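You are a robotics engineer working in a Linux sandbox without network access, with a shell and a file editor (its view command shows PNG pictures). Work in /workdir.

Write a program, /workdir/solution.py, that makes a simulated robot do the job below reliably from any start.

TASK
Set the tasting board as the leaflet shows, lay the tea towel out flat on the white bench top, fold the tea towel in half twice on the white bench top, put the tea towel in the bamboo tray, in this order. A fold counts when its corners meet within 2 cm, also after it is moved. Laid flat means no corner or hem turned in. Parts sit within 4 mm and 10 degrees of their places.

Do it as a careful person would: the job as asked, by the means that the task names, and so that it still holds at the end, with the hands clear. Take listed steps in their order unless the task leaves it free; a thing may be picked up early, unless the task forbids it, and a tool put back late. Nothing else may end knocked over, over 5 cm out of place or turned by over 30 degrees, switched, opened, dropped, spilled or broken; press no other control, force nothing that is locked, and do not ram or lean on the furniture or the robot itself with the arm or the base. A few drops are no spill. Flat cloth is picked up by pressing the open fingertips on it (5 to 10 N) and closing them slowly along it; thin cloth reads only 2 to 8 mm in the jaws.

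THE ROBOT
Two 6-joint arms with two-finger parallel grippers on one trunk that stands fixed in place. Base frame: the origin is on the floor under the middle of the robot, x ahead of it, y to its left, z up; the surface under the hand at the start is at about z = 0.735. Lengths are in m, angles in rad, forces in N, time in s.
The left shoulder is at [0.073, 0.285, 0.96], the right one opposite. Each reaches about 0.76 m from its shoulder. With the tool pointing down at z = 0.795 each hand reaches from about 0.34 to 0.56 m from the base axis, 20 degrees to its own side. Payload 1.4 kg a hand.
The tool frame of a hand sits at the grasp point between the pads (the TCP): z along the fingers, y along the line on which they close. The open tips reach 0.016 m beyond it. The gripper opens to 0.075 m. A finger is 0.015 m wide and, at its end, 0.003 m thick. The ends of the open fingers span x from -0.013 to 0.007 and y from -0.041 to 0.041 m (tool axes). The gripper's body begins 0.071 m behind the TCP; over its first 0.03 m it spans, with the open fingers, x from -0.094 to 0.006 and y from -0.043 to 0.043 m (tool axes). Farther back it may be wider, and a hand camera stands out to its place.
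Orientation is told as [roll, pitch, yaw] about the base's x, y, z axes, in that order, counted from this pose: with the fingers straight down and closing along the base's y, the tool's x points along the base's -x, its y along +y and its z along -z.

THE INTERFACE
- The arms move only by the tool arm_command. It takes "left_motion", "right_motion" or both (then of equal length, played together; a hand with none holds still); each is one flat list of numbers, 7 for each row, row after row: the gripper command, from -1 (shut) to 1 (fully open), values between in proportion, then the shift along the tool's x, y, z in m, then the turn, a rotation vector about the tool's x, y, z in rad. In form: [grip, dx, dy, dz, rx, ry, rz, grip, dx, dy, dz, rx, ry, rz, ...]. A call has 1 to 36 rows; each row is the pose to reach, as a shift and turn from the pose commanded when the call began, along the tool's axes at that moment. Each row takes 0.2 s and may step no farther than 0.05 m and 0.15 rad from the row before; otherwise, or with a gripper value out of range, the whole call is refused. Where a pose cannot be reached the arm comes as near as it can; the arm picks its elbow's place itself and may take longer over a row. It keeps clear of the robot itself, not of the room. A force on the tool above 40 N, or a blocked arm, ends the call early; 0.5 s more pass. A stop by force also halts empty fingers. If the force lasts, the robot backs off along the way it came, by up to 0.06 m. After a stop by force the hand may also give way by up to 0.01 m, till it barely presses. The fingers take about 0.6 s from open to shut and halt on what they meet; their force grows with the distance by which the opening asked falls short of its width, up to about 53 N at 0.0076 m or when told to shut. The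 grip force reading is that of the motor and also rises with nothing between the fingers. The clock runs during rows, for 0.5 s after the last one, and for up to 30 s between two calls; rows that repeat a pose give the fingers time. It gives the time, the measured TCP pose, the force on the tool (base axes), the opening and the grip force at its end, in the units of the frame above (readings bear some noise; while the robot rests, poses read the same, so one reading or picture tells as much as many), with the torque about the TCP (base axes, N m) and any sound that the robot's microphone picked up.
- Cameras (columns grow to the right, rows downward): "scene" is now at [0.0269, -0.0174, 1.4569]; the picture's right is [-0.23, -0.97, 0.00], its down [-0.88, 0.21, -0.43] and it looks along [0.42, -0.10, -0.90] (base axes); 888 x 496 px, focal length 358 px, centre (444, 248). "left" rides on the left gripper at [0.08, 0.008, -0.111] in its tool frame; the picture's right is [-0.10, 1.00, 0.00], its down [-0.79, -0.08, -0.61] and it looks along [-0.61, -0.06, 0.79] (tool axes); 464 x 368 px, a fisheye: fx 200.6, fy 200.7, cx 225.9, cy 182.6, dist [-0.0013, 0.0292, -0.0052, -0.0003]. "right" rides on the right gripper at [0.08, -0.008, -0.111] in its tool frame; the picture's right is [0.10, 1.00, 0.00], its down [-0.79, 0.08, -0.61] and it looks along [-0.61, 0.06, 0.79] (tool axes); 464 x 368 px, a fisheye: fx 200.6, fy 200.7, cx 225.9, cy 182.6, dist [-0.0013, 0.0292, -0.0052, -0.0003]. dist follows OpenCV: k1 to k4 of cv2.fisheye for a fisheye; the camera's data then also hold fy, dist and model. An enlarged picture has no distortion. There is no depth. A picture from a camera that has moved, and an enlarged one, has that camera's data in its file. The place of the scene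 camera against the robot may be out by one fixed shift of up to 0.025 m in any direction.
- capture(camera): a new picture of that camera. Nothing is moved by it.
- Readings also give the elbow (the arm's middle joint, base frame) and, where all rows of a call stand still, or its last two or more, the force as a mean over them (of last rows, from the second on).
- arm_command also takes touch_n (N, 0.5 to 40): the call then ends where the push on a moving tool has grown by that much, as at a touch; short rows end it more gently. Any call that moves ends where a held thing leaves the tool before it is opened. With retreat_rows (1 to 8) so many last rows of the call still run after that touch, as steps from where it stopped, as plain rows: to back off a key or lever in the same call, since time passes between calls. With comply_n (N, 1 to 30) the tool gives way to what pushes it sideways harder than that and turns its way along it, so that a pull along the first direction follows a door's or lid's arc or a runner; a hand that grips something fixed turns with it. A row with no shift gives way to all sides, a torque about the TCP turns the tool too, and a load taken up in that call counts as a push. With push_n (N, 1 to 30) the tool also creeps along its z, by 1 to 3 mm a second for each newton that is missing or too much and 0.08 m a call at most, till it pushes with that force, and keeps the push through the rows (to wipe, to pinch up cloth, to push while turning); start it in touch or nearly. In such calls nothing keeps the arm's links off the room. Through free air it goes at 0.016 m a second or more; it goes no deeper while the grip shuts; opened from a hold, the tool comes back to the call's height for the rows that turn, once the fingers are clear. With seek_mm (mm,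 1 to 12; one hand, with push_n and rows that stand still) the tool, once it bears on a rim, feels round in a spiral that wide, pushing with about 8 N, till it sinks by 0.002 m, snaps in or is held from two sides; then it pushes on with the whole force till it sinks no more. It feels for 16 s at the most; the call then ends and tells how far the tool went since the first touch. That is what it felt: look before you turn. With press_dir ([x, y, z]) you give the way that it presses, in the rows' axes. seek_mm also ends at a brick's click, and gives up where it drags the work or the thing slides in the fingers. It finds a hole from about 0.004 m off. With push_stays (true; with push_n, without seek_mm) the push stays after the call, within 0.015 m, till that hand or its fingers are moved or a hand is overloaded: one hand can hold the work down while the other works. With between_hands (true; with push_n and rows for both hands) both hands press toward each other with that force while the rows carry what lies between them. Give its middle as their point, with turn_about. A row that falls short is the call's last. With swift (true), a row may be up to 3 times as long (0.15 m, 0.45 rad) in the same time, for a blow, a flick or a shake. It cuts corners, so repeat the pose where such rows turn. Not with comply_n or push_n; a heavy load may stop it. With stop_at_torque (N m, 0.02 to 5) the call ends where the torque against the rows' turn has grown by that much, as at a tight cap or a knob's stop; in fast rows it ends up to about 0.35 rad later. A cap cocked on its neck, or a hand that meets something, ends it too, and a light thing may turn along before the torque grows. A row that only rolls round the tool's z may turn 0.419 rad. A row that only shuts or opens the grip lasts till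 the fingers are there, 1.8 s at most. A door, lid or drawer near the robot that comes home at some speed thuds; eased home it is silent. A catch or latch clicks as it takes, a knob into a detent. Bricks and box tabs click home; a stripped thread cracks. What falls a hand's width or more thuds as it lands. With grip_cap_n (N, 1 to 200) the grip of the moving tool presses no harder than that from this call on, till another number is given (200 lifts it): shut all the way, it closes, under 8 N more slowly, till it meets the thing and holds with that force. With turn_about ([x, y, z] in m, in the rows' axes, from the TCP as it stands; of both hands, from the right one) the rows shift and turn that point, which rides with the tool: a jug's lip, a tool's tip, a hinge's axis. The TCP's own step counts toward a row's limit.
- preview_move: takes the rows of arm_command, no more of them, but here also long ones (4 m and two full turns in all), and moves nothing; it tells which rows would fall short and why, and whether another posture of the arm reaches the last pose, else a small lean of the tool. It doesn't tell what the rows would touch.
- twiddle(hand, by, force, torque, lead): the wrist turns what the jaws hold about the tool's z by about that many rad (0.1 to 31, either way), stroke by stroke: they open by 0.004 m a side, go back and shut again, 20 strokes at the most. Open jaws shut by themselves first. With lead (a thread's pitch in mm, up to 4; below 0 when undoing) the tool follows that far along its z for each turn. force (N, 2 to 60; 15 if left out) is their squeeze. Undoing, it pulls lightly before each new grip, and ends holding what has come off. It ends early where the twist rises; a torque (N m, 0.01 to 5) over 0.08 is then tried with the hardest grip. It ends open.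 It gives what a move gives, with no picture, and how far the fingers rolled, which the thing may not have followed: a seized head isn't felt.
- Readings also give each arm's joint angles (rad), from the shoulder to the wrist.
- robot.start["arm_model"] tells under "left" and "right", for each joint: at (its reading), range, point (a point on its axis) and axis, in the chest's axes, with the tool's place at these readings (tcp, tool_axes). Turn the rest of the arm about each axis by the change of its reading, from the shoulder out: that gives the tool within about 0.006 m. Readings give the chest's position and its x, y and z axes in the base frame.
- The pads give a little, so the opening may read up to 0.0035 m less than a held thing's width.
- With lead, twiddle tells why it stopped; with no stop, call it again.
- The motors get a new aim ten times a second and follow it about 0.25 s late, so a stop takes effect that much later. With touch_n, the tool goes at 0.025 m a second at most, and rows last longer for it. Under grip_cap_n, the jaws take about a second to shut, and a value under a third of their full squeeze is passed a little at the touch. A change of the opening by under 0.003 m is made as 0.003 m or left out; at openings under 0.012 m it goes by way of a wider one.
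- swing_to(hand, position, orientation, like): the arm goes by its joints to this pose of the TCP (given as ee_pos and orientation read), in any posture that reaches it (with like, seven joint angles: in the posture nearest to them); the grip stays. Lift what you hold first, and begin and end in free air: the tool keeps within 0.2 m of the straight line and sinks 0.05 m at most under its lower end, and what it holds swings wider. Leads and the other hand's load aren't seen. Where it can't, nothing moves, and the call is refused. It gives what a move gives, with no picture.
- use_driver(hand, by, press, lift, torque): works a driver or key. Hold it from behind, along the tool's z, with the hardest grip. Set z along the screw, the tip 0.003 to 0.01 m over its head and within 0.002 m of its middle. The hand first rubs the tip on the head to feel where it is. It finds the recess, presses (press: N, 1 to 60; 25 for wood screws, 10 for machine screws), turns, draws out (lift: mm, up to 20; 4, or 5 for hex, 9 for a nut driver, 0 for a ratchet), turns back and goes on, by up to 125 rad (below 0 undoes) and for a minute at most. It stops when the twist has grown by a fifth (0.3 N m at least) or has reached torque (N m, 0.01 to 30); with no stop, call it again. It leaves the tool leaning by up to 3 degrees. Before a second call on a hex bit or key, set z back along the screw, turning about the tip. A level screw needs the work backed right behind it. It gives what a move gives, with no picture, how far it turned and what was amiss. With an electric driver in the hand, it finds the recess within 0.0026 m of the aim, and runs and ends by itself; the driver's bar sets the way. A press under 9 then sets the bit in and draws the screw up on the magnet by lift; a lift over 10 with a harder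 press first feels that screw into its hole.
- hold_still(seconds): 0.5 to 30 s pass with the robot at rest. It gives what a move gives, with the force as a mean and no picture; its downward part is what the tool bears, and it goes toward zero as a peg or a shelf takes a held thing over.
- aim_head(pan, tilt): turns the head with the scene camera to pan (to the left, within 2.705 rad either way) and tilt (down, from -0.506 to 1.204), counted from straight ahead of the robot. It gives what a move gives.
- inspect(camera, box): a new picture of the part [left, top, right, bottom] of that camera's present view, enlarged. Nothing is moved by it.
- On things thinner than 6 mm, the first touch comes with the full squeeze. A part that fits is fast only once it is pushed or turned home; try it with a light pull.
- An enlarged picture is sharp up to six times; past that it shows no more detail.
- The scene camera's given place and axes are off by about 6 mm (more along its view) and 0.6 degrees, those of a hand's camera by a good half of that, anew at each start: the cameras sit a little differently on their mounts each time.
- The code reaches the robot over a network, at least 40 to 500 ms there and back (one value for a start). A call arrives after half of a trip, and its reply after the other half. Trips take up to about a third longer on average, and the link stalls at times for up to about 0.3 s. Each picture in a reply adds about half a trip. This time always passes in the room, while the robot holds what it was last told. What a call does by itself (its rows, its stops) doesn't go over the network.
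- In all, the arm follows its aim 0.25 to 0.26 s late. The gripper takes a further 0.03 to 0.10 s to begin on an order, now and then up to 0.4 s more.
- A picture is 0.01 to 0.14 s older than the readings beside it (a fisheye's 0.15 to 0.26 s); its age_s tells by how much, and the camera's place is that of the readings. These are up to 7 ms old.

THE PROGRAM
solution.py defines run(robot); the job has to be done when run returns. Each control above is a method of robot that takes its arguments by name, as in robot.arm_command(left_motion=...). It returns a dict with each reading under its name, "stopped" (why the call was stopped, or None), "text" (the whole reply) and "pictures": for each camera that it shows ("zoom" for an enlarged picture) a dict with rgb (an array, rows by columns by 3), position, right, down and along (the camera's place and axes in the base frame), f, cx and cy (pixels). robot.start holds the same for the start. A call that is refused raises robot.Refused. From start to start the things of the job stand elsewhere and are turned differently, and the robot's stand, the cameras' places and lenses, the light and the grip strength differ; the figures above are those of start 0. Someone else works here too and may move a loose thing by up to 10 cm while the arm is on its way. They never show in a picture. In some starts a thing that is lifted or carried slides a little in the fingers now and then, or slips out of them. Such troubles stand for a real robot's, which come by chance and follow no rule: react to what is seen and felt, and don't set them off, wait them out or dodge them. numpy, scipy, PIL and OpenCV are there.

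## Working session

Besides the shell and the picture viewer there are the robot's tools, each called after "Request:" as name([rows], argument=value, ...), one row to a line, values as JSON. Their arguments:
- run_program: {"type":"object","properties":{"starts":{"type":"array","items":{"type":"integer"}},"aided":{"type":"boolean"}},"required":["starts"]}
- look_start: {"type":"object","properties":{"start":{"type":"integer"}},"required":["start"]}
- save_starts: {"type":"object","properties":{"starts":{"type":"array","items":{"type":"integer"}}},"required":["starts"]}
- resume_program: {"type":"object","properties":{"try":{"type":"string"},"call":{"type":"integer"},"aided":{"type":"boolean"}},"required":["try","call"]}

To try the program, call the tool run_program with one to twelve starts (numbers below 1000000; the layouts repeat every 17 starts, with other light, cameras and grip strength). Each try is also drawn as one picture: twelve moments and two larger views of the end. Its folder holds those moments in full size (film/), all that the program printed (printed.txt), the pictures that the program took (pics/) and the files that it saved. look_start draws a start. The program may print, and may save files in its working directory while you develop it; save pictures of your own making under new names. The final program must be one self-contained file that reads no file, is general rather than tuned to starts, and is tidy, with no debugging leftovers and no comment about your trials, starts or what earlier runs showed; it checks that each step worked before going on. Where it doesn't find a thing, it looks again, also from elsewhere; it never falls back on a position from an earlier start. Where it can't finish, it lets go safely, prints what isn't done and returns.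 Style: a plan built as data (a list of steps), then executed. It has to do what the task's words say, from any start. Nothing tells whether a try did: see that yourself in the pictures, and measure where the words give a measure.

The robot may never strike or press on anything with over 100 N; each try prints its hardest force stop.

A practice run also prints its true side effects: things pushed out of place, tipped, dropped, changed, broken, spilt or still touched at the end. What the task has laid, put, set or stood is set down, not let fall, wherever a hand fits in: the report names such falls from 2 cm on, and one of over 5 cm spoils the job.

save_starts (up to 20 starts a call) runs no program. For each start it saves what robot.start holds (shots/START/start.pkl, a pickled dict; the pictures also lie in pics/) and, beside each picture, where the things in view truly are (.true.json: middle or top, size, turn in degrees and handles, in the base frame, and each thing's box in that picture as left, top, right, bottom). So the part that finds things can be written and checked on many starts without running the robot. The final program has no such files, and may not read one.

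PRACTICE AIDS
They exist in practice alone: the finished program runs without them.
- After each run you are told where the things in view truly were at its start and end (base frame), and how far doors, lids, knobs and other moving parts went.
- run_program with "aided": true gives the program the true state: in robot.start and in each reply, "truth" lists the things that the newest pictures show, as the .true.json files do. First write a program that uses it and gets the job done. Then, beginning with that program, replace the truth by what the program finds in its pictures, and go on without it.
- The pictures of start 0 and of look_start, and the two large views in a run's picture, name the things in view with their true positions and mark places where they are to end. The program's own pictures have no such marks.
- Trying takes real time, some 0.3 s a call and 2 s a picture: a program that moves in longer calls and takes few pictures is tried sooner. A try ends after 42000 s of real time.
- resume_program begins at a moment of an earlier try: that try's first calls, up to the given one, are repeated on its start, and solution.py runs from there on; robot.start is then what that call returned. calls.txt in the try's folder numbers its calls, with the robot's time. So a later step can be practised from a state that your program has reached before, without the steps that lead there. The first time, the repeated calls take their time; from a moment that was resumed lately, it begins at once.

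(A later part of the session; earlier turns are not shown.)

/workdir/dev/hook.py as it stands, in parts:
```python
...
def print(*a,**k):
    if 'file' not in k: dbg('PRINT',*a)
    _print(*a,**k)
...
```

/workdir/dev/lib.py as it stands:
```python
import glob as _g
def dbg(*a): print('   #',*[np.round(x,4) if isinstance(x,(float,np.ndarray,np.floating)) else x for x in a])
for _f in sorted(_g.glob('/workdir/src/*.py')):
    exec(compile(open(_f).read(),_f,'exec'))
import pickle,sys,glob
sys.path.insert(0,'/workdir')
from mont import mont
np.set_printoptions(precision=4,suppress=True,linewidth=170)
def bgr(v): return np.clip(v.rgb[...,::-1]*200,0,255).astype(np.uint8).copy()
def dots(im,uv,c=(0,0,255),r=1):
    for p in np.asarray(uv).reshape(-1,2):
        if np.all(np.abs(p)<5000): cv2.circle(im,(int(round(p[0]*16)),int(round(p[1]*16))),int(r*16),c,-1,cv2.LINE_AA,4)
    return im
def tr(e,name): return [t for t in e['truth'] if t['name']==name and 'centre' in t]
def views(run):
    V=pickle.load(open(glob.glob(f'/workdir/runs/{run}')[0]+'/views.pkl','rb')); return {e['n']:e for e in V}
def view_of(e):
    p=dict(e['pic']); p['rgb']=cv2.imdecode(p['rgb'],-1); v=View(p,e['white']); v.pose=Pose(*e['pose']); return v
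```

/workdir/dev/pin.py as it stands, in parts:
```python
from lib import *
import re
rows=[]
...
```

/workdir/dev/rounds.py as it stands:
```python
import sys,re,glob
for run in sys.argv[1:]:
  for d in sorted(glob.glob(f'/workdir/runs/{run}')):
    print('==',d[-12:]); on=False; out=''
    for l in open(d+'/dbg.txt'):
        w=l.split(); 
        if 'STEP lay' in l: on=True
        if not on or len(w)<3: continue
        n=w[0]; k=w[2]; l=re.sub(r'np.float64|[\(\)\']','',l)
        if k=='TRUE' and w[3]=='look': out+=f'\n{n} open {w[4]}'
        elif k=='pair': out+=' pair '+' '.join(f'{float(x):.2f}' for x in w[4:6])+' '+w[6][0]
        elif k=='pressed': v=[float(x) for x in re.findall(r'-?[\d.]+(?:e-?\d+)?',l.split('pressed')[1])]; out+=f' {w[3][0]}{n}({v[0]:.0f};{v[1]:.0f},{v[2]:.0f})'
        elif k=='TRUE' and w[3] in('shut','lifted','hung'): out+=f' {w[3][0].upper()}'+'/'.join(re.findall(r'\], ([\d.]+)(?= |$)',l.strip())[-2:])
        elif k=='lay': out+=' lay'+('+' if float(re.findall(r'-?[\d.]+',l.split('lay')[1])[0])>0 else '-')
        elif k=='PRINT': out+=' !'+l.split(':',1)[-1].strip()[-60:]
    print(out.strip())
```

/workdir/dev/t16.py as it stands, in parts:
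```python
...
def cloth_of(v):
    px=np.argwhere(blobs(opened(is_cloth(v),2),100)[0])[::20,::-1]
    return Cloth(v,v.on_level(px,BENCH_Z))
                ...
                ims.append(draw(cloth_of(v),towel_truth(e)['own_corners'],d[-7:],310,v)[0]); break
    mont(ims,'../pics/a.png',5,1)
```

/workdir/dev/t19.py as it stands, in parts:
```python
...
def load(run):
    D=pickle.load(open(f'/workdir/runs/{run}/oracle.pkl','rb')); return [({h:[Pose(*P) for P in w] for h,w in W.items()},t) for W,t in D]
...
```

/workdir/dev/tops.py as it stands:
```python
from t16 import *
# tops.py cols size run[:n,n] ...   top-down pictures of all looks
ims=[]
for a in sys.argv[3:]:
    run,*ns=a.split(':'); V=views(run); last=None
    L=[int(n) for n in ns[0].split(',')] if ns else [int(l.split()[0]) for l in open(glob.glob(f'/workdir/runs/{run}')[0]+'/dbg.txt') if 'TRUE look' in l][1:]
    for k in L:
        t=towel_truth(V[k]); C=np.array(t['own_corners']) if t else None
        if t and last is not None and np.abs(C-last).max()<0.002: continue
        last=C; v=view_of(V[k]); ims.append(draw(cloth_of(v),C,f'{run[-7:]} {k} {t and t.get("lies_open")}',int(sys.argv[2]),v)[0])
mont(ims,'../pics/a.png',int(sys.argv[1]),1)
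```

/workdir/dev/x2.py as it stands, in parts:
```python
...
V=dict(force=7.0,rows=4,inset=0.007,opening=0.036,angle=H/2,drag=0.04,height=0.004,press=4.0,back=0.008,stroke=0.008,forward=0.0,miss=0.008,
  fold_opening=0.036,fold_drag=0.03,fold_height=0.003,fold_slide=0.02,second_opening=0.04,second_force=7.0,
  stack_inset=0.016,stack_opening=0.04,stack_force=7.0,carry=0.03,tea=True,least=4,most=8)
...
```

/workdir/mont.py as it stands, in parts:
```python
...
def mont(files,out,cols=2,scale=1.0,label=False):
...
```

```bash
cd /workdir/dev; sed -i 's/^import re/import re,os/' pin.py; python3 pin.py f1 f2
```

```text
f1 184 709 l open 0.98 w 21 lean 0 roll 0.3 F 10 dC 142 slid -2 cornermv 6 -> 0.0 []
f1 184 709 r open 0.98 w 22 lean 0 roll 0.8 F 11 dC 130 slid 1 cornermv -11 -> 0.0 []
f1 184 739 l open 0.97 w 22 lean 14 roll 0.7 F 10 dC 137 slid -3 cornermv 7 -> 0.0 []
f1 184 739 r open 0.97 w 22 lean 14 roll 0.4 F 9 dC 129 slid 2 cornermv -10 -> 0.0 []
f1 173 634 l open 0.88 w 28 lean 0 roll -0.1 F 10 dC 137 slid -2 cornermv 0 -> 0.0 []
f1 175 641 r open 0.88 w 28 lean 0 roll -0.2 F 9 dC 75 slid -2 cornermv 8 -> 0.0 []
f1 173 634 r open 0.88 w 28 lean 0 roll 0.0 F 10 dC 76 slid -2 cornermv 4 -> 0.0 []
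f1 173 659 l open 0.87 w 28 lean 14 roll -0.3 F 10 dC 141 slid 5 cornermv -9 -> 0.0 []
f1 173 659 r open 0.87 w 28 lean -0 roll 0.6 F 9 dC 84 slid -0 cornermv -14 -> 0.0 []
f1 175 641 l open 0.88 w 28 lean 0 roll 0.1 F 12 dC 143 slid 2 cornermv -13 -> 0.0 []
f1 175 672 r open 0.89 w 28 lean 14 roll -0.4 F 10 dC 88 slid 3 cornermv -11 -> 0.0 []
f1 183 703 l open 0.95 w 36 lean 1 roll -0.2 F 11 dC 120 slid 1 cornermv -7 -> 0.0 []
f1 185 654 r open 0.69 w 36 lean 36 roll -0.2 F 9 dC 73 slid 8 cornermv 1 -> 0.0 []
f1 181 746 r open 0.89 w 37 lean -0 roll 0.2 F 7 dC 95 slid -3 cornermv 11 -> 0.0 []
f1 176 620 l open 0.83 w 37 lean 2 roll 3.9 F 1 dC 107 slid -3 cornermv -1 -> 0.0 []
f1 176 651 l open 0.80 w 37 lean 15 roll 3.3 F 1 dC 118 slid -0 cornermv 0 -> 0.0 []
f1 174 639 l open 0.40 w 37 lean 14 roll 0.3 F 11 dC 125 slid 3 cornermv 0 -> 0.0 []
f1 175 672 l open 0.89 w 28 lean 15 roll -0.2 F 12 dC 142 slid 2 cornermv -18 -> 1.6 []
f1 181 746 l open 0.89 w 34 lean 0 roll 0.0 F 9 dC 98 slid -0 cornermv -19 -> 2.6 []
f1 183 703 r open 0.95 w 34 lean 0 roll -0.6 F 10 dC 130 slid 0 cornermv -19 -> 2.5 []
f1 174 639 r open 0.40 w 35 lean 0 roll 0.1 F 9 dC 56 slid -6 cornermv -15 -> 1.0 []
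f1 183 728 l open 0.90 w 35 lean 14 roll 0.0 F 10 dC 117 slid -2 cornermv -8 -> 2.1 [2.1, 2.1, 2.1]
f1 176 651 r open 0.80 w 36 lean 13 roll -0.6 F 14 dC 91 slid -1 cornermv -9 -> 7.7 []
f1 181 777 l open 0.83 w 36 lean 14 roll -0.1 F 11 dC 80 slid -0 cornermv -16 -> 2.6 [2.6, 2.6, 2.6]
f1 185 654 l open 0.69 w 36 lean 14 roll 0.1 F 12 dC 117 slid 0 cornermv -1 -> 2.1 []
f1 171 633 l open 0.93 w 36 lean -0 roll -0.4 F 9 dC 109 slid 0 cornermv -23 -> 2.4 [2.4, 2.4, 2.2]
f1 171 633 r open 0.93 w 36 lean -0 roll -0.4 F 8 dC 140 slid 0 cornermv -18 -> 2.6 [2.6, 2.6, 2.6]
f1 180 632 l open 0.41 w 36 lean -0 roll 0.7 F 15 dC 29 slid -2 cornermv -5 -> 3.0 [3.0, 3.0, 3.0]
f1 181 777 r open 0.83 w 36 lean 14 roll -0.2 F 10 dC 97 slid -2 cornermv -18 -> 2.2 [2.2, 2.2, 2.2]
f1 183 728 r open 0.90 w 36 lean 15 roll -0.2 F 10 dC 115 slid -0 cornermv -17 -> 2.6 [2.6, 2.6, 2.6]
f1 180 632 r open 0.41 w 37 lean -1 roll -0.3 F 16 dC 51 slid 2 cornermv -13 -> 8.3 [2.0, 2.0, 2.0]
f1 176 620 r open 0.83 w 37 lean -1 roll -0.9 F 12 dC 97 slid 2 cornermv -12 -> 2.3 []
f1 185 685 l open 0.68 w 37 lean 31 roll -0.1 F 12 dC 110 slid 0 cornermv -1 -> 2.5 [2.5, 2.5, 2.5]
f1 185 685 r open 0.68 w 37 lean 36 roll 0.4 F 9 dC 64 slid 7 cornermv 2 -> 1.5 [1.5, 1.5, 1.5]
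f2 171 676 r open 0.51 w 39 lean -2 roll -4.2 F 12 dC 180 slid -1 cornermv -6 -> 0.0 []
f2 185 723 l open 0.44 w 39 lean 3 roll 0.9 F 11 dC 172 slid -5 cornermv -3 -> 0.0 []
f2 181 819 r open 0.54 w 39 lean 5 roll 5.1 F 9 dC 110 slid 7 cornermv -0 -> 0.0 []
f2 171 707 l open 0.52 w 40 lean 24 roll -0.5 F 17 dC 134 slid -1 cornermv 3 -> 0.0 []
f2 181 854 l open 0.54 w 40 lean 25 roll 4.2 F 18 dC 184 slid -17 cornermv -7 -> 0.0 []
f2 181 819 l open 0.54 w 40 lean 20 roll 4.6 F 23 dC 186 slid -19 cornermv 0 -> 0.0 []
f2 181 854 r open 0.54 w 40 lean 3 roll 5.0 F 10 dC 114 slid 7 cornermv 7 -> 0.0 []
f2 185 758 l open 0.43 w 40 lean 4 roll 1.0 F 11 dC 167 slid -4 cornermv -8 -> 0.0 []
f2 185 723 r open 0.44 w 39 lean 33 roll -0.3 F 19 dC 133 slid 5 cornermv -6 -> 1.7 []
f2 171 676 l open 0.51 w 39 lean 18 roll 1.0 F 15 dC 118 slid -5 cornermv -6 -> 0.7 []
f2 171 707 r open 0.52 w 40 lean -1 roll 0.2 F 10 dC 166 slid -0 cornermv 3 -> 2.2 []
f2 185 758 r open 0.43 w 40 lean 35 roll -0.1 F 16 dC 133 slid 4 cornermv -6 -> 2.7 []
```

```bash
cd /workdir/dev; python3 - <<'E'
import pickle,numpy as np
R=[r for r in pickle.load(open('pin.pkl','rb')) if r[0]=='spread']
for lo,hi in ((20,31),(31,45)):
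    X=[r for r in R if lo<r[5]<=hi]; print(lo,hi,len(X),'fail',sum(r[12]<0.6 for r in X),'lost later',sum(r[12]>=0.6 and any(w<0.6 for w in r[13]) for r in X))
    for a,b in ((-5,7),(7,20),(20,50)):
        Y=[r for r in X if a<r[6]<=b]; print('   lean',a,b,len(Y),sum(r[12]<0.6 for r in Y))
for r in R:
    if r[5]>31 and (r[12]<0.6 or any(w<0.6 for w in r[13])): print('%s %s %d %s open %.2f w %.0f lean %.0f roll %.1f F %.0f dC %.0f slid %.0f cornermv %.0f -> %.1f %s'%r)
print(np.sort([round(r[12],1) for r in R]))
E
python3 rounds.py '016_start18[1345]' | cut -c1-200
```

```text
20 31 38 fail 20 lost later 0
   lean -5 7 23 15
   lean 7 20 3 2
   lean 20 50 12 3
31 45 116 fail 26 lost later 0
   lean -5 7 65 16
   lean 7 20 10 0
   lean 20 50 41 10
spread 171 378 l open 0.35 w 37 lean 35 roll -0.6 F 8 dC 29 slid -2 cornermv 15 -> 0.0 []
spread 171 430 l open 0.37 w 35 lean 6 roll -0.6 F 8 dC 30 slid -1 cornermv 13 -> 0.0 []
spread 171 463 l open 0.39 w 36 lean 35 roll -0.6 F 10 dC 28 slid -3 cornermv 12 -> 0.0 []
spread 173 422 l open 0.89 w 35 lean 21 roll -0.1 F 10 dC 30 slid 2 cornermv -20 -> 0.0 []
spread 173 567 l open 0.88 w 36 lean 21 roll -0.1 F 9 dC 27 slid 2 cornermv -23 -> 0.0 []
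spread 174 325 l open 0.31 w 35 lean 22 roll 0.2 F 13 dC 45 slid -4 cornermv 8 -> 0.0 []
spread 175 399 l open 0.93 w 36 lean -0 roll 0.0 F 14 dC 34 slid 4 cornermv -14 -> 0.0 []
spread 175 499 l open 0.87 w 36 lean -0 roll -0.0 F 9 dC 32 slid 2 cornermv -12 -> 0.0 []
spread 176 454 r open 0.94 w 36 lean 1 roll 0.1 F 1 dC 16 slid 1 cornermv -4 -> 0.0 []
spread 176 514 l open 0.95 w 36 lean 23 roll 0.4 F 1 dC 18 slid -1 cornermv -2 -> 0.0 []
spread 176 549 l open 0.94 w 36 lean 2 roll -3.8 F 1 dC 41 slid 1 cornermv 6 -> 0.0 []
spread 176 584 l open 0.91 w 37 lean 4 roll -3.4 F 1 dC 35 slid -0 cornermv -9 -> 0.0 []
spread 177 318 l open 0.37 w 36 lean -0 roll -0.5 F 10 dC 34 slid -5 cornermv 16 -> 0.0 []
spread 177 345 l open 0.40 w 36 lean -0 roll -0.4 F 9 dC 37 slid -2 cornermv 11 -> 0.0 []
spread 177 402 l open 0.43 w 36 lean 0 roll 0.0 F 8 dC 33 slid -5 cornermv 11 -> 0.0 []
spread 177 457 l open 0.43 w 37 lean -0 roll 0.1 F 10 dC 35 slid -3 cornermv 11 -> 0.0 []
spread 177 457 r open 0.43 w 35 lean -2 roll -0.4 F 13 dC 33 slid 5 cornermv -9 -> 0.0 []
spread 180 444 l open 0.53 w 36 lean 6 roll 0.3 F 9 dC 93 slid -0 cornermv 14 -> 0.0 []
spread 180 444 r open 0.53 w 36 lean 35 roll 0.0 F 8 dC 116 slid -12 cornermv -11 -> 0.0 []
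spread 180 557 r open 0.38 w 34 lean -1 roll 0.5 F 14 dC 9 slid -4 cornermv 6 -> 0.0 []
spread 181 713 l open 0.89 w 36 lean 7 roll 0.0 F 10 dC 27 slid -6 cornermv -7 -> 0.0 []
spread 183 438 l open 0.33 w 35 lean 29 roll 0.5 F 13 dC 26 slid 3 cornermv 21 -> 0.0 []
spread 183 495 r open 0.37 w 37 lean 7 roll 0.5 F 10 dC 8 slid 1 cornermv -5 -> 0.0 []
spread 183 633 r open 0.97 w 36 lean 7 roll -0.1 F 11 dC 36 slid -0 cornermv -14 -> 0.0 []
spread 184 564 r open 0.78 w 36 lean 22 roll -0.6 F 11 dC 21 slid -2 cornermv 9 -> 0.0 []
spread 184 599 r open 0.79 w 36 lean 35 roll -0.5 F 9 dC 21 slid -3 cornermv 1 -> 0.0 []
[0.  0.  0.  0.  0.  0.  0.  0.  0.  0.  0.  0.  0.  0.  0.  0.  0.  0.
 0.  0.  0.  0.  0.  0.  0.  0.  0.  0.  0.  0.  0.  0.  0.  0.  0.  0.
 0.  0.  0.  0.  0.  0.  0.  0.  0.  0.  0.6 1.  1.1 1.3 1.5 1.6 1.6 1.6
 1.7 1.7 1.7 1.7 1.7 1.7 1.7 1.8 1.8 1.8 1.8 1.9 1.9 1.9 1.9 1.9 1.9 1.9
 1.9 1.9 1.9 1.9 1.9 2.  2.  2.  2.  2.  2.  2.  2.  2.1 2.1 2.1 2.1 2.1
 2.1 2.2 2.2 2.2 2.2 2.2 2.2 2.2 2.2 2.2 2.2 2.2 2.2 2.2 2.2 2.2 2.2 2.3
 2.3 2.3 2.3 2.3 2.3 2.3 2.4 2.4 2.4 2.4 2.4 2.5 2.5 2.5 2.6 2.6 2.6 2.6
 2.7 2.7 2.7 2.9 3.  3.  3.1 3.1 3.2 3.2 3.4 4.  4.  4.9 6.1 6.4 6.6 7.
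 7.  7.7 7.8 7.9 7.9 8.2 8.3 8.3 8.4 8.9]
== 016_start181
434 open 0.3 pair 0.28 0.55 ( r443(0;-2,0) l445(-3;-3,-1) S2.2/2.2 L2.2/1.9 H2.2/1.9 lay+
474 open 0.92 pair 0.67 0.81 ( l483(-1;0,4) r485(-2;2,-2) l488(-0;1,-3) S1.5/2.2 L1.5/2.2 H1.5/2.2 lay-
516 open 0.92 pair 0.48 0.58 ( l525(-1;1,-2) r527(1;-2,-2) S2.2/1.9 L2.2/1.9 H1.9/1.9 lay-
555 open 0.97 pair 0.75 0.71 ( r564(2;0,5) l566(4;-3,2) r569(1;-3,-5) l571(0;2,-1) r574(-0;3,-1) S2.2/0.0 !the fingers dont hold the towel
590 open 0.97 pair 0.76 0.76 ( l599(-4;2,-4) r601(2;0,0) l604(0;1,1) S8.9/2.2 L1.9/2.2 H1.9/2.2 lay-
633 open 0.93 pair 0.67 0.28 ( r642(-0;0,5) l644(4;-3,3) r647(0;-3,-4) l649(0;-1,-3) r652(-0;2,-1) S2.6/1.9 L2.2/1.9 H2.2/1.9 lay+
672 open 0.89 pair 0.48 0.92 ( l681(-4;2,-1) r683(-2;5,4) r686(1;-1,1) S0.0/0.0 !the fingers dont hold the towel
702 open 0.88 pair 0.64 0.63 ( l711(1;1,0) r713(-0;2,1) S0.0/2.2 !the fingers dont hold the towel
729 open 0.89 !729  991.7 PRINT spread True 0.89 [224 228 282 286 355 371]
732 open 0.89 lay+ r741(3;-2,2) l743(-1;-2,-3) l746(-2;1,-1) S2.6/0.0 !the fingers dont hold the towel
760 open 0.84 lay+ r769(-3;5,2) l771(-1;-0,1) r774(-1;-4,-1) r777(-0;2,1) S2.6/2.2 L2.6/2.2 H2.6/2.2
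795 open 0.54 !5 1117.1 PRINT fold_once True 0.54 [ 25  35 280 290 290 302]
798 open 0.54 lay+ r807(-3;0,-35) l809(-0;-4,30) r812(-9;8,-29) l814(-1;-12,21) r817(5;-4,-23) l819(1;-12,25) S0.0/0.0 !the fingers dont hold the towel
833 open 0.54 lay+ r842(-3;-9,-32) l844(0;11,28) r847(-2;-10,-16) l849(0;-5,18) r852(0;-8,-19) l854(-0;-5,18) S0.0/0.0 !the fingers dont hold the towel !1230.6 PRINT fold_again False 0.55 [ 26  36 281
== 016_start183
421 open 0.32 pair 0.55 0.37 ( l430(-13;-1,-1) r432(-2;6,3) r435(-1;-1,7) r438(1;-2,-4) S0.0/1.8 !the fingers dont hold the towel
454 open 0.35 pair 0.70 0.53 ( l463(-3;1,-1) r465(3;-2,-1) S1.9/0.0 !the fingers dont hold the towel
481 open 0.36 pair 0.41 0.31 ( l490(4;-4,-1) r492(-2;0,0) l495(0;1,-1) S2.7/0.0 !the fingers dont hold the towel
511 open 0.38 pair 0.31 0.46 ( r520(1;-1,0) l522(1;8,-2) l525(0;-4,3) l528(-0;5,-3) S1.9/1.9 L1.8/1.9 H1.8/1.9 lay-
552 open 0.57 pair 0.26 0.76 ( r561(0;2,-0) l563(0;4,-6) l566(-1;-1,1) S6.4/0.0 !the fingers dont hold the towel
582 open 0.57 pair 0.47 0.32 ( r591(1;0,2) l593(2;-2,1) S2.3/7.0 L2.2/1.8 H2.2/1.6 lay+
622 open 0.97 pair 0.45 0.66 ( l631(2;-1,1) r633(-2;1,2) S2.0/0.0 !the fingers dont hold the towel
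649 open 0.96 pair 0.63 0.12 ( l658(4;-2,9) r660(6;-5,6) l663(-0;2,-8) r665(0;3,-5) l668(-0;-3,9) r670(0;-4,1) S2.2/8.3 !the fingers dont hold the towel
686 open 0.95 !686 1099.6 PRINT spread True 0.95 [267 274 284 284 371 412]
689 open 0.95 lay+ r698(-1;1,-0) l700(-3;-2,-4) l703(-2;2,-0) S0.0/2.5 !the fingers dont hold the towel
717 open 0.9 lay+ r726(-1;-0,2) l728(-2;1,0) S2.1/2.6 L2.1/2.6 H2.1/2.6
746 open 0.47 !6 1229.2 PRINT fold_once True 0.47 [ 43  44 223 254 258 292]
749 open 0.47 !the towels middle is out of reach
752 open 0.47 !the towels middle is out of reach !1229.2 PRINT fold_again False 0.47 [ 43  44 223 254 258 292]
== 016_start184
425 open 0.29 pair 0.34 0.57 ( r434(4;2,4) l436(-1;1,-2) !e arm would meet the other arm; short by 0.005 m and 0.0 rad
447 open 0.28 pair 0.30 0.39 ( r456(-1;-2,-0) l458(-5;0,-0) S1.9/2.3 L1.9/2.3 H1.9/2.3 lay-
492 open 0.52 pair 0.18 0.94 ( r501(-2;3,0) l503(4;-1,3) S1.9/2.3 L1.9/2.3 H1.9/2.3 lay+
525 open 0.77 pair 0.49 0.16 ( r534(2;-7,-1) l536(-3;7,3) !m after the stop; the commanded pose is now the measured one
547 open 0.78 pair 0.56 0.41 ( r556(0;0,-1) l558(4;-9,-2) l561(0;4,2) l564(-0;-8,3) S2.3/0.0 !the fingers dont hold the towel
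580 open 0.77 pair 0.60 0.23 ( r589(-3;8,2) l591(3;-4,-1) r594(0;-5,2) l596(0;-0,-2) r599(0;-4,0) S2.7/0.0 !the fingers dont hold the towel
615 open 0.78 pair 0.54 0.20 ( r624(6;-12,-3) l626(1;-5,-1) r629(-0;4,3) l631(0;1,-1) r634(0;-7,-3) S1.9/2.3 L1.9/2.3 H1.9/2.3 lay+
662 open 0.97 pair 0.78 0.83 ( l671(-4;-1,1) r673(-1;-3,-6) r676(0;-2,0) S0.0/2.3 !the fingers dont hold the towel
692 open 0.98 !692  998.0 PRINT spread True 0.98 [280 284 286 287 395 409]
695 open 0.98 lay+ r704(-1;-3,-0) l706(0;-4,-3) l709(-0;1,1) S0.0/0.0 !the fingers dont hold the towel
723 open 0.97 lay+ r732(-0;-4,1) l734(-0;-5,-2) r737(-1;-2,-1) l739(-0;-1,2) S0.0/0.0 !the fingers dont hold the towel ! 1097.1 PRINT fold_once False 0.97 [281 282 285 286 392 410]
== 016_start185
326 open 0.25 pair 0.31 0.32 ( r335(-0;4,8) l337(-9;-0,1) r340(-0;-4,-6) r343(0;1,3) !ng left the tool; the commanded pose is now the measured one
357 open 0.26 pair 0.53 0.58 ( l366(2;-0,0) r368(-0;-3,-1) !ng left the tool; the commanded pose is now the measured one
382 open 0.28 pair 0.12 0.49 ( r391(-2;3,-6) l393(1;-1,-3) r396(0;1,3) r399(-0;-3,1) S1.3/0.0 !the fingers dont hold the towel
415 open 0.28 pair 0.40 0.51 ( r424(-3;5,4) l426(-0;1,4) r429(-0;-2,1) l431(-0;-3,2) S4.9/6.1 L2.7/1.7 H2.7/1.7 lay+
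464 open 0.45 pair 0.21 0.92 ( l473(-0;-1,-5) r475(1;-1,2) l478(-0;2,2) S4.0/2.7 L1.5/2.7 H1.5/2.7 lay-
511 open 0.96 pair 1.28 0.56 ( l520(2;0,1) r522(-1;0,3) S1.7/1.1 L1.7/0.8 H1.7/0.8 lay-
557 open 0.59 pair 0.43 0.22 ( l566(1;-2,0) r568(2;7,4) r571(-0;1,0) S0.0/2.1 !the fingers dont hold the towel
587 open 0.6 pair 0.38 0.28 ( r596(-1;-2,5) l598(3;-5,1) r601(0;-6,-3) l603(0;3,2) r606(-0;0,4) S1.7/4.0 L1.7/3.6 H1.7/3.6 lay+
634 open 0.69 !634  755.1 PRINT spread True 0.69 [ 85 164 201 202 249 285]
637 open 0.69 lay+ r646(6;-12,10) l648(-1;-0,2) r651(3;-5,-2) r654(0;1,2) S2.1/0.0 !the fingers dont hold the towel
668 open 0.69 lay+ r677(7;-17,14) l679(-1;2,-2) r682(1;4,-13) r685(0;-0,12) S2.5/1.5 L2.5/1.5 H2.5/1.5
703 open 0.45 !3  856.4 PRINT fold_once True 0.45 [  6  13 272 272 284 284]
706 open 0.45 lay+ r715(-4;-1,-6) l717(-8;-1,3) r720(-0;-4,-9) r723(-0;-6,-10) S0.0/1.7 !the fingers dont hold the towel
737 open 0.44 lay+ r746(0;-8,-5) l748(-7;8,-7) r751(-1;-3,-3) l753(-5;-0,4) r756(-1;-1,-2) l758(-6;0,-3) S0.0/2.7 !the fingers dont hold the towel ! 944.2 PRINT fold_again False 0.42 [  6  17 255 259 
```

```bash
cd /workdir/dev; python3 tops.py 6 300 016_start181 016_start183 016_start171 2>&1 | tail -3; grep -h ROUND ../runs/016_start181/dbg.txt ../runs/016_start183/dbg.txt ../runs/016_start171/dbg.txt | cut -c1-22 | tr '\n' ';'
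```

```text
 434  502.5 ROUND 6 {'; 474  569.3 ROUND 0 {'; 516  633.5 ROUND 1 {'; 555  694.5 ROUND 2 {'; 590  749.4 ROUND 3 {'; 633  827.7 ROUND 4 {'; 672  898.1 ROUND 5 {'; 702  945.5 ROUND 6 {'; 421  592.4 ROUND 1 {'; 454  650.6 ROUND 2 {'; 481  705.6 ROUND 3 {'; 511  763.9 ROUND 4 {'; 552  845.1 ROUND 5 {'; 582  904.3 ROUND 6 {'; 622  984.0 ROUND 0 {'; 649 1035.3 ROUND 1 {'; 337  355.6 ROUND 3 {'; 357  386.9 ROUND 4 {'; 394  444.8 ROUND 5 {'; 414  477.4 ROUND 6 {'; 446  527.3 ROUND 0 {'; 479  580.0 ROUND 1 {'; 529  658.2 ROUND 2 {'; 577  737.3 ROUND 3 {';
```

View /workdir/pics/a.png

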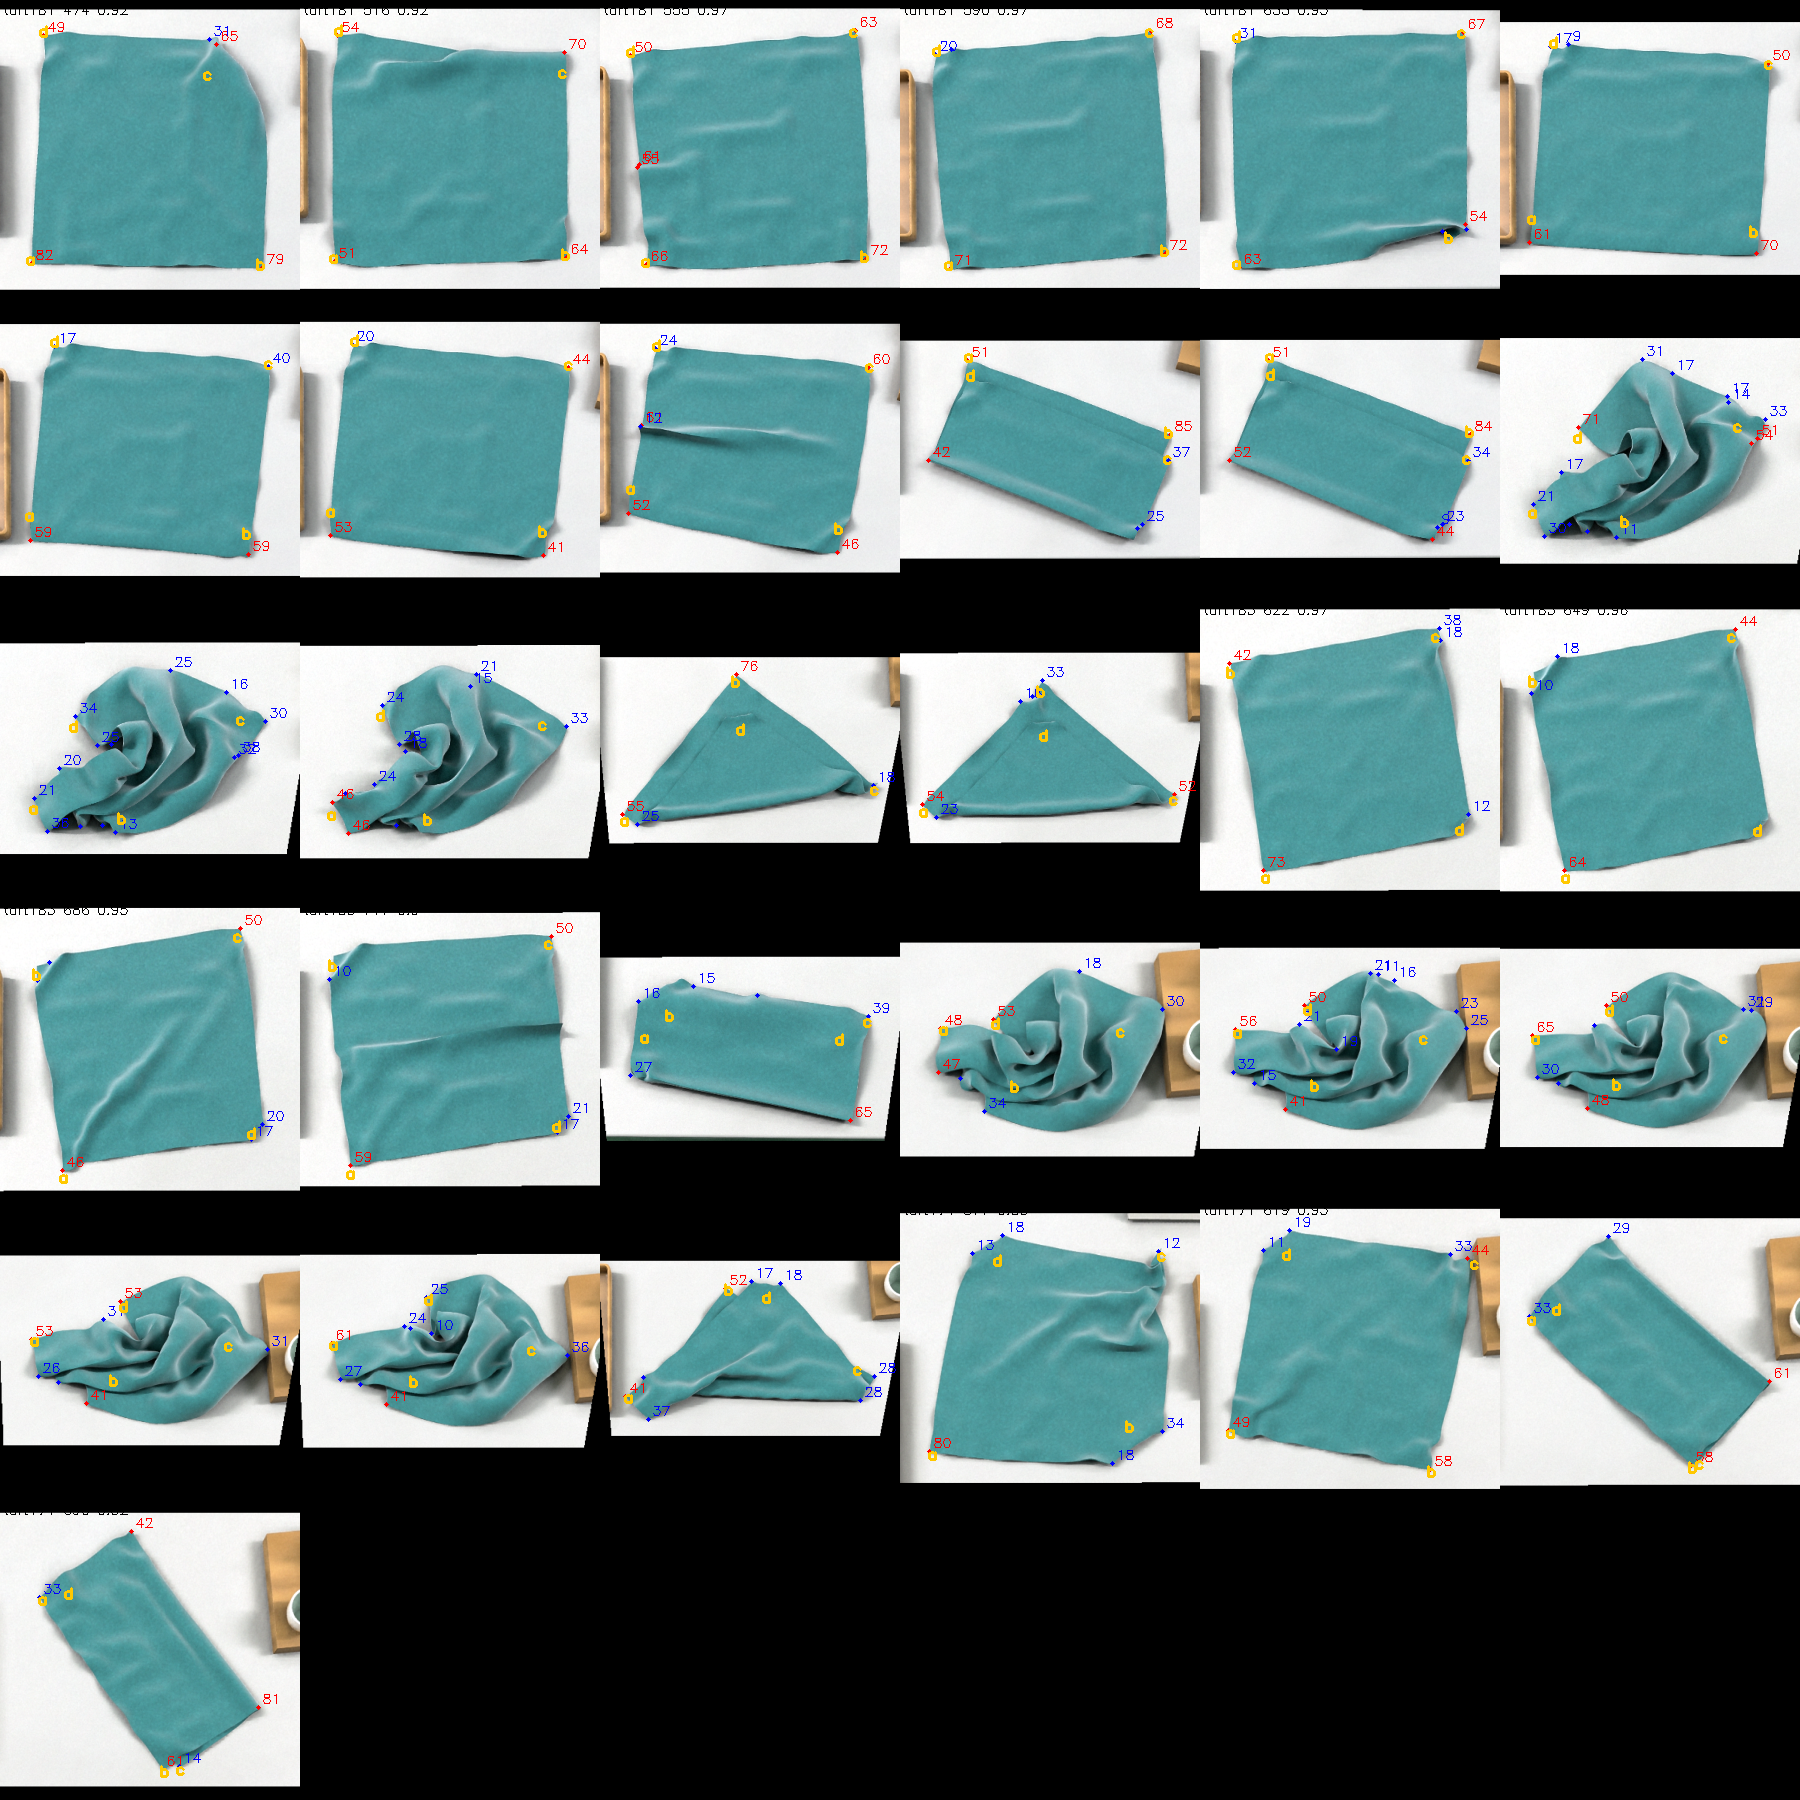

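```bash
cd /workdir/dev; cat > big.py <<'E'
from t16 import *
ims=[]
for a in sys.argv[2:]:
    run,ns=a.split(':'); V=views(run)
    for k in ns.split(','):
        e=V[int(k)]; v=view_of(e); c=cloth_of(v); s=c.shade-ndimage.gaussian_filter(np.where(c.mask,c.shade,np.median(c.shade[c.mask])),25)
        g=np.clip(128+700*ndimage.gaussian_filter(s,0.8),0,255).astype(np.uint8); g[~c.mask]=255; im=cv2.cvtColor(cv2.resize(g,(600,600),interpolation=cv2.INTER_CUBIC),cv2.COLOR_GRAY2BGR)
        cv2.putText(im,f'{k} {g.shape[0]}mm',(5,20),0,0.6,(0,0,255),1); ims.append(im)
mont(ims,'../pics/a.png',int(sys.argv[1]),1)
E
python3 big.py 3 016_start181:555,633,760,795 016_start183:717 016_start171:577 && echo ok
```

```text
ok
```

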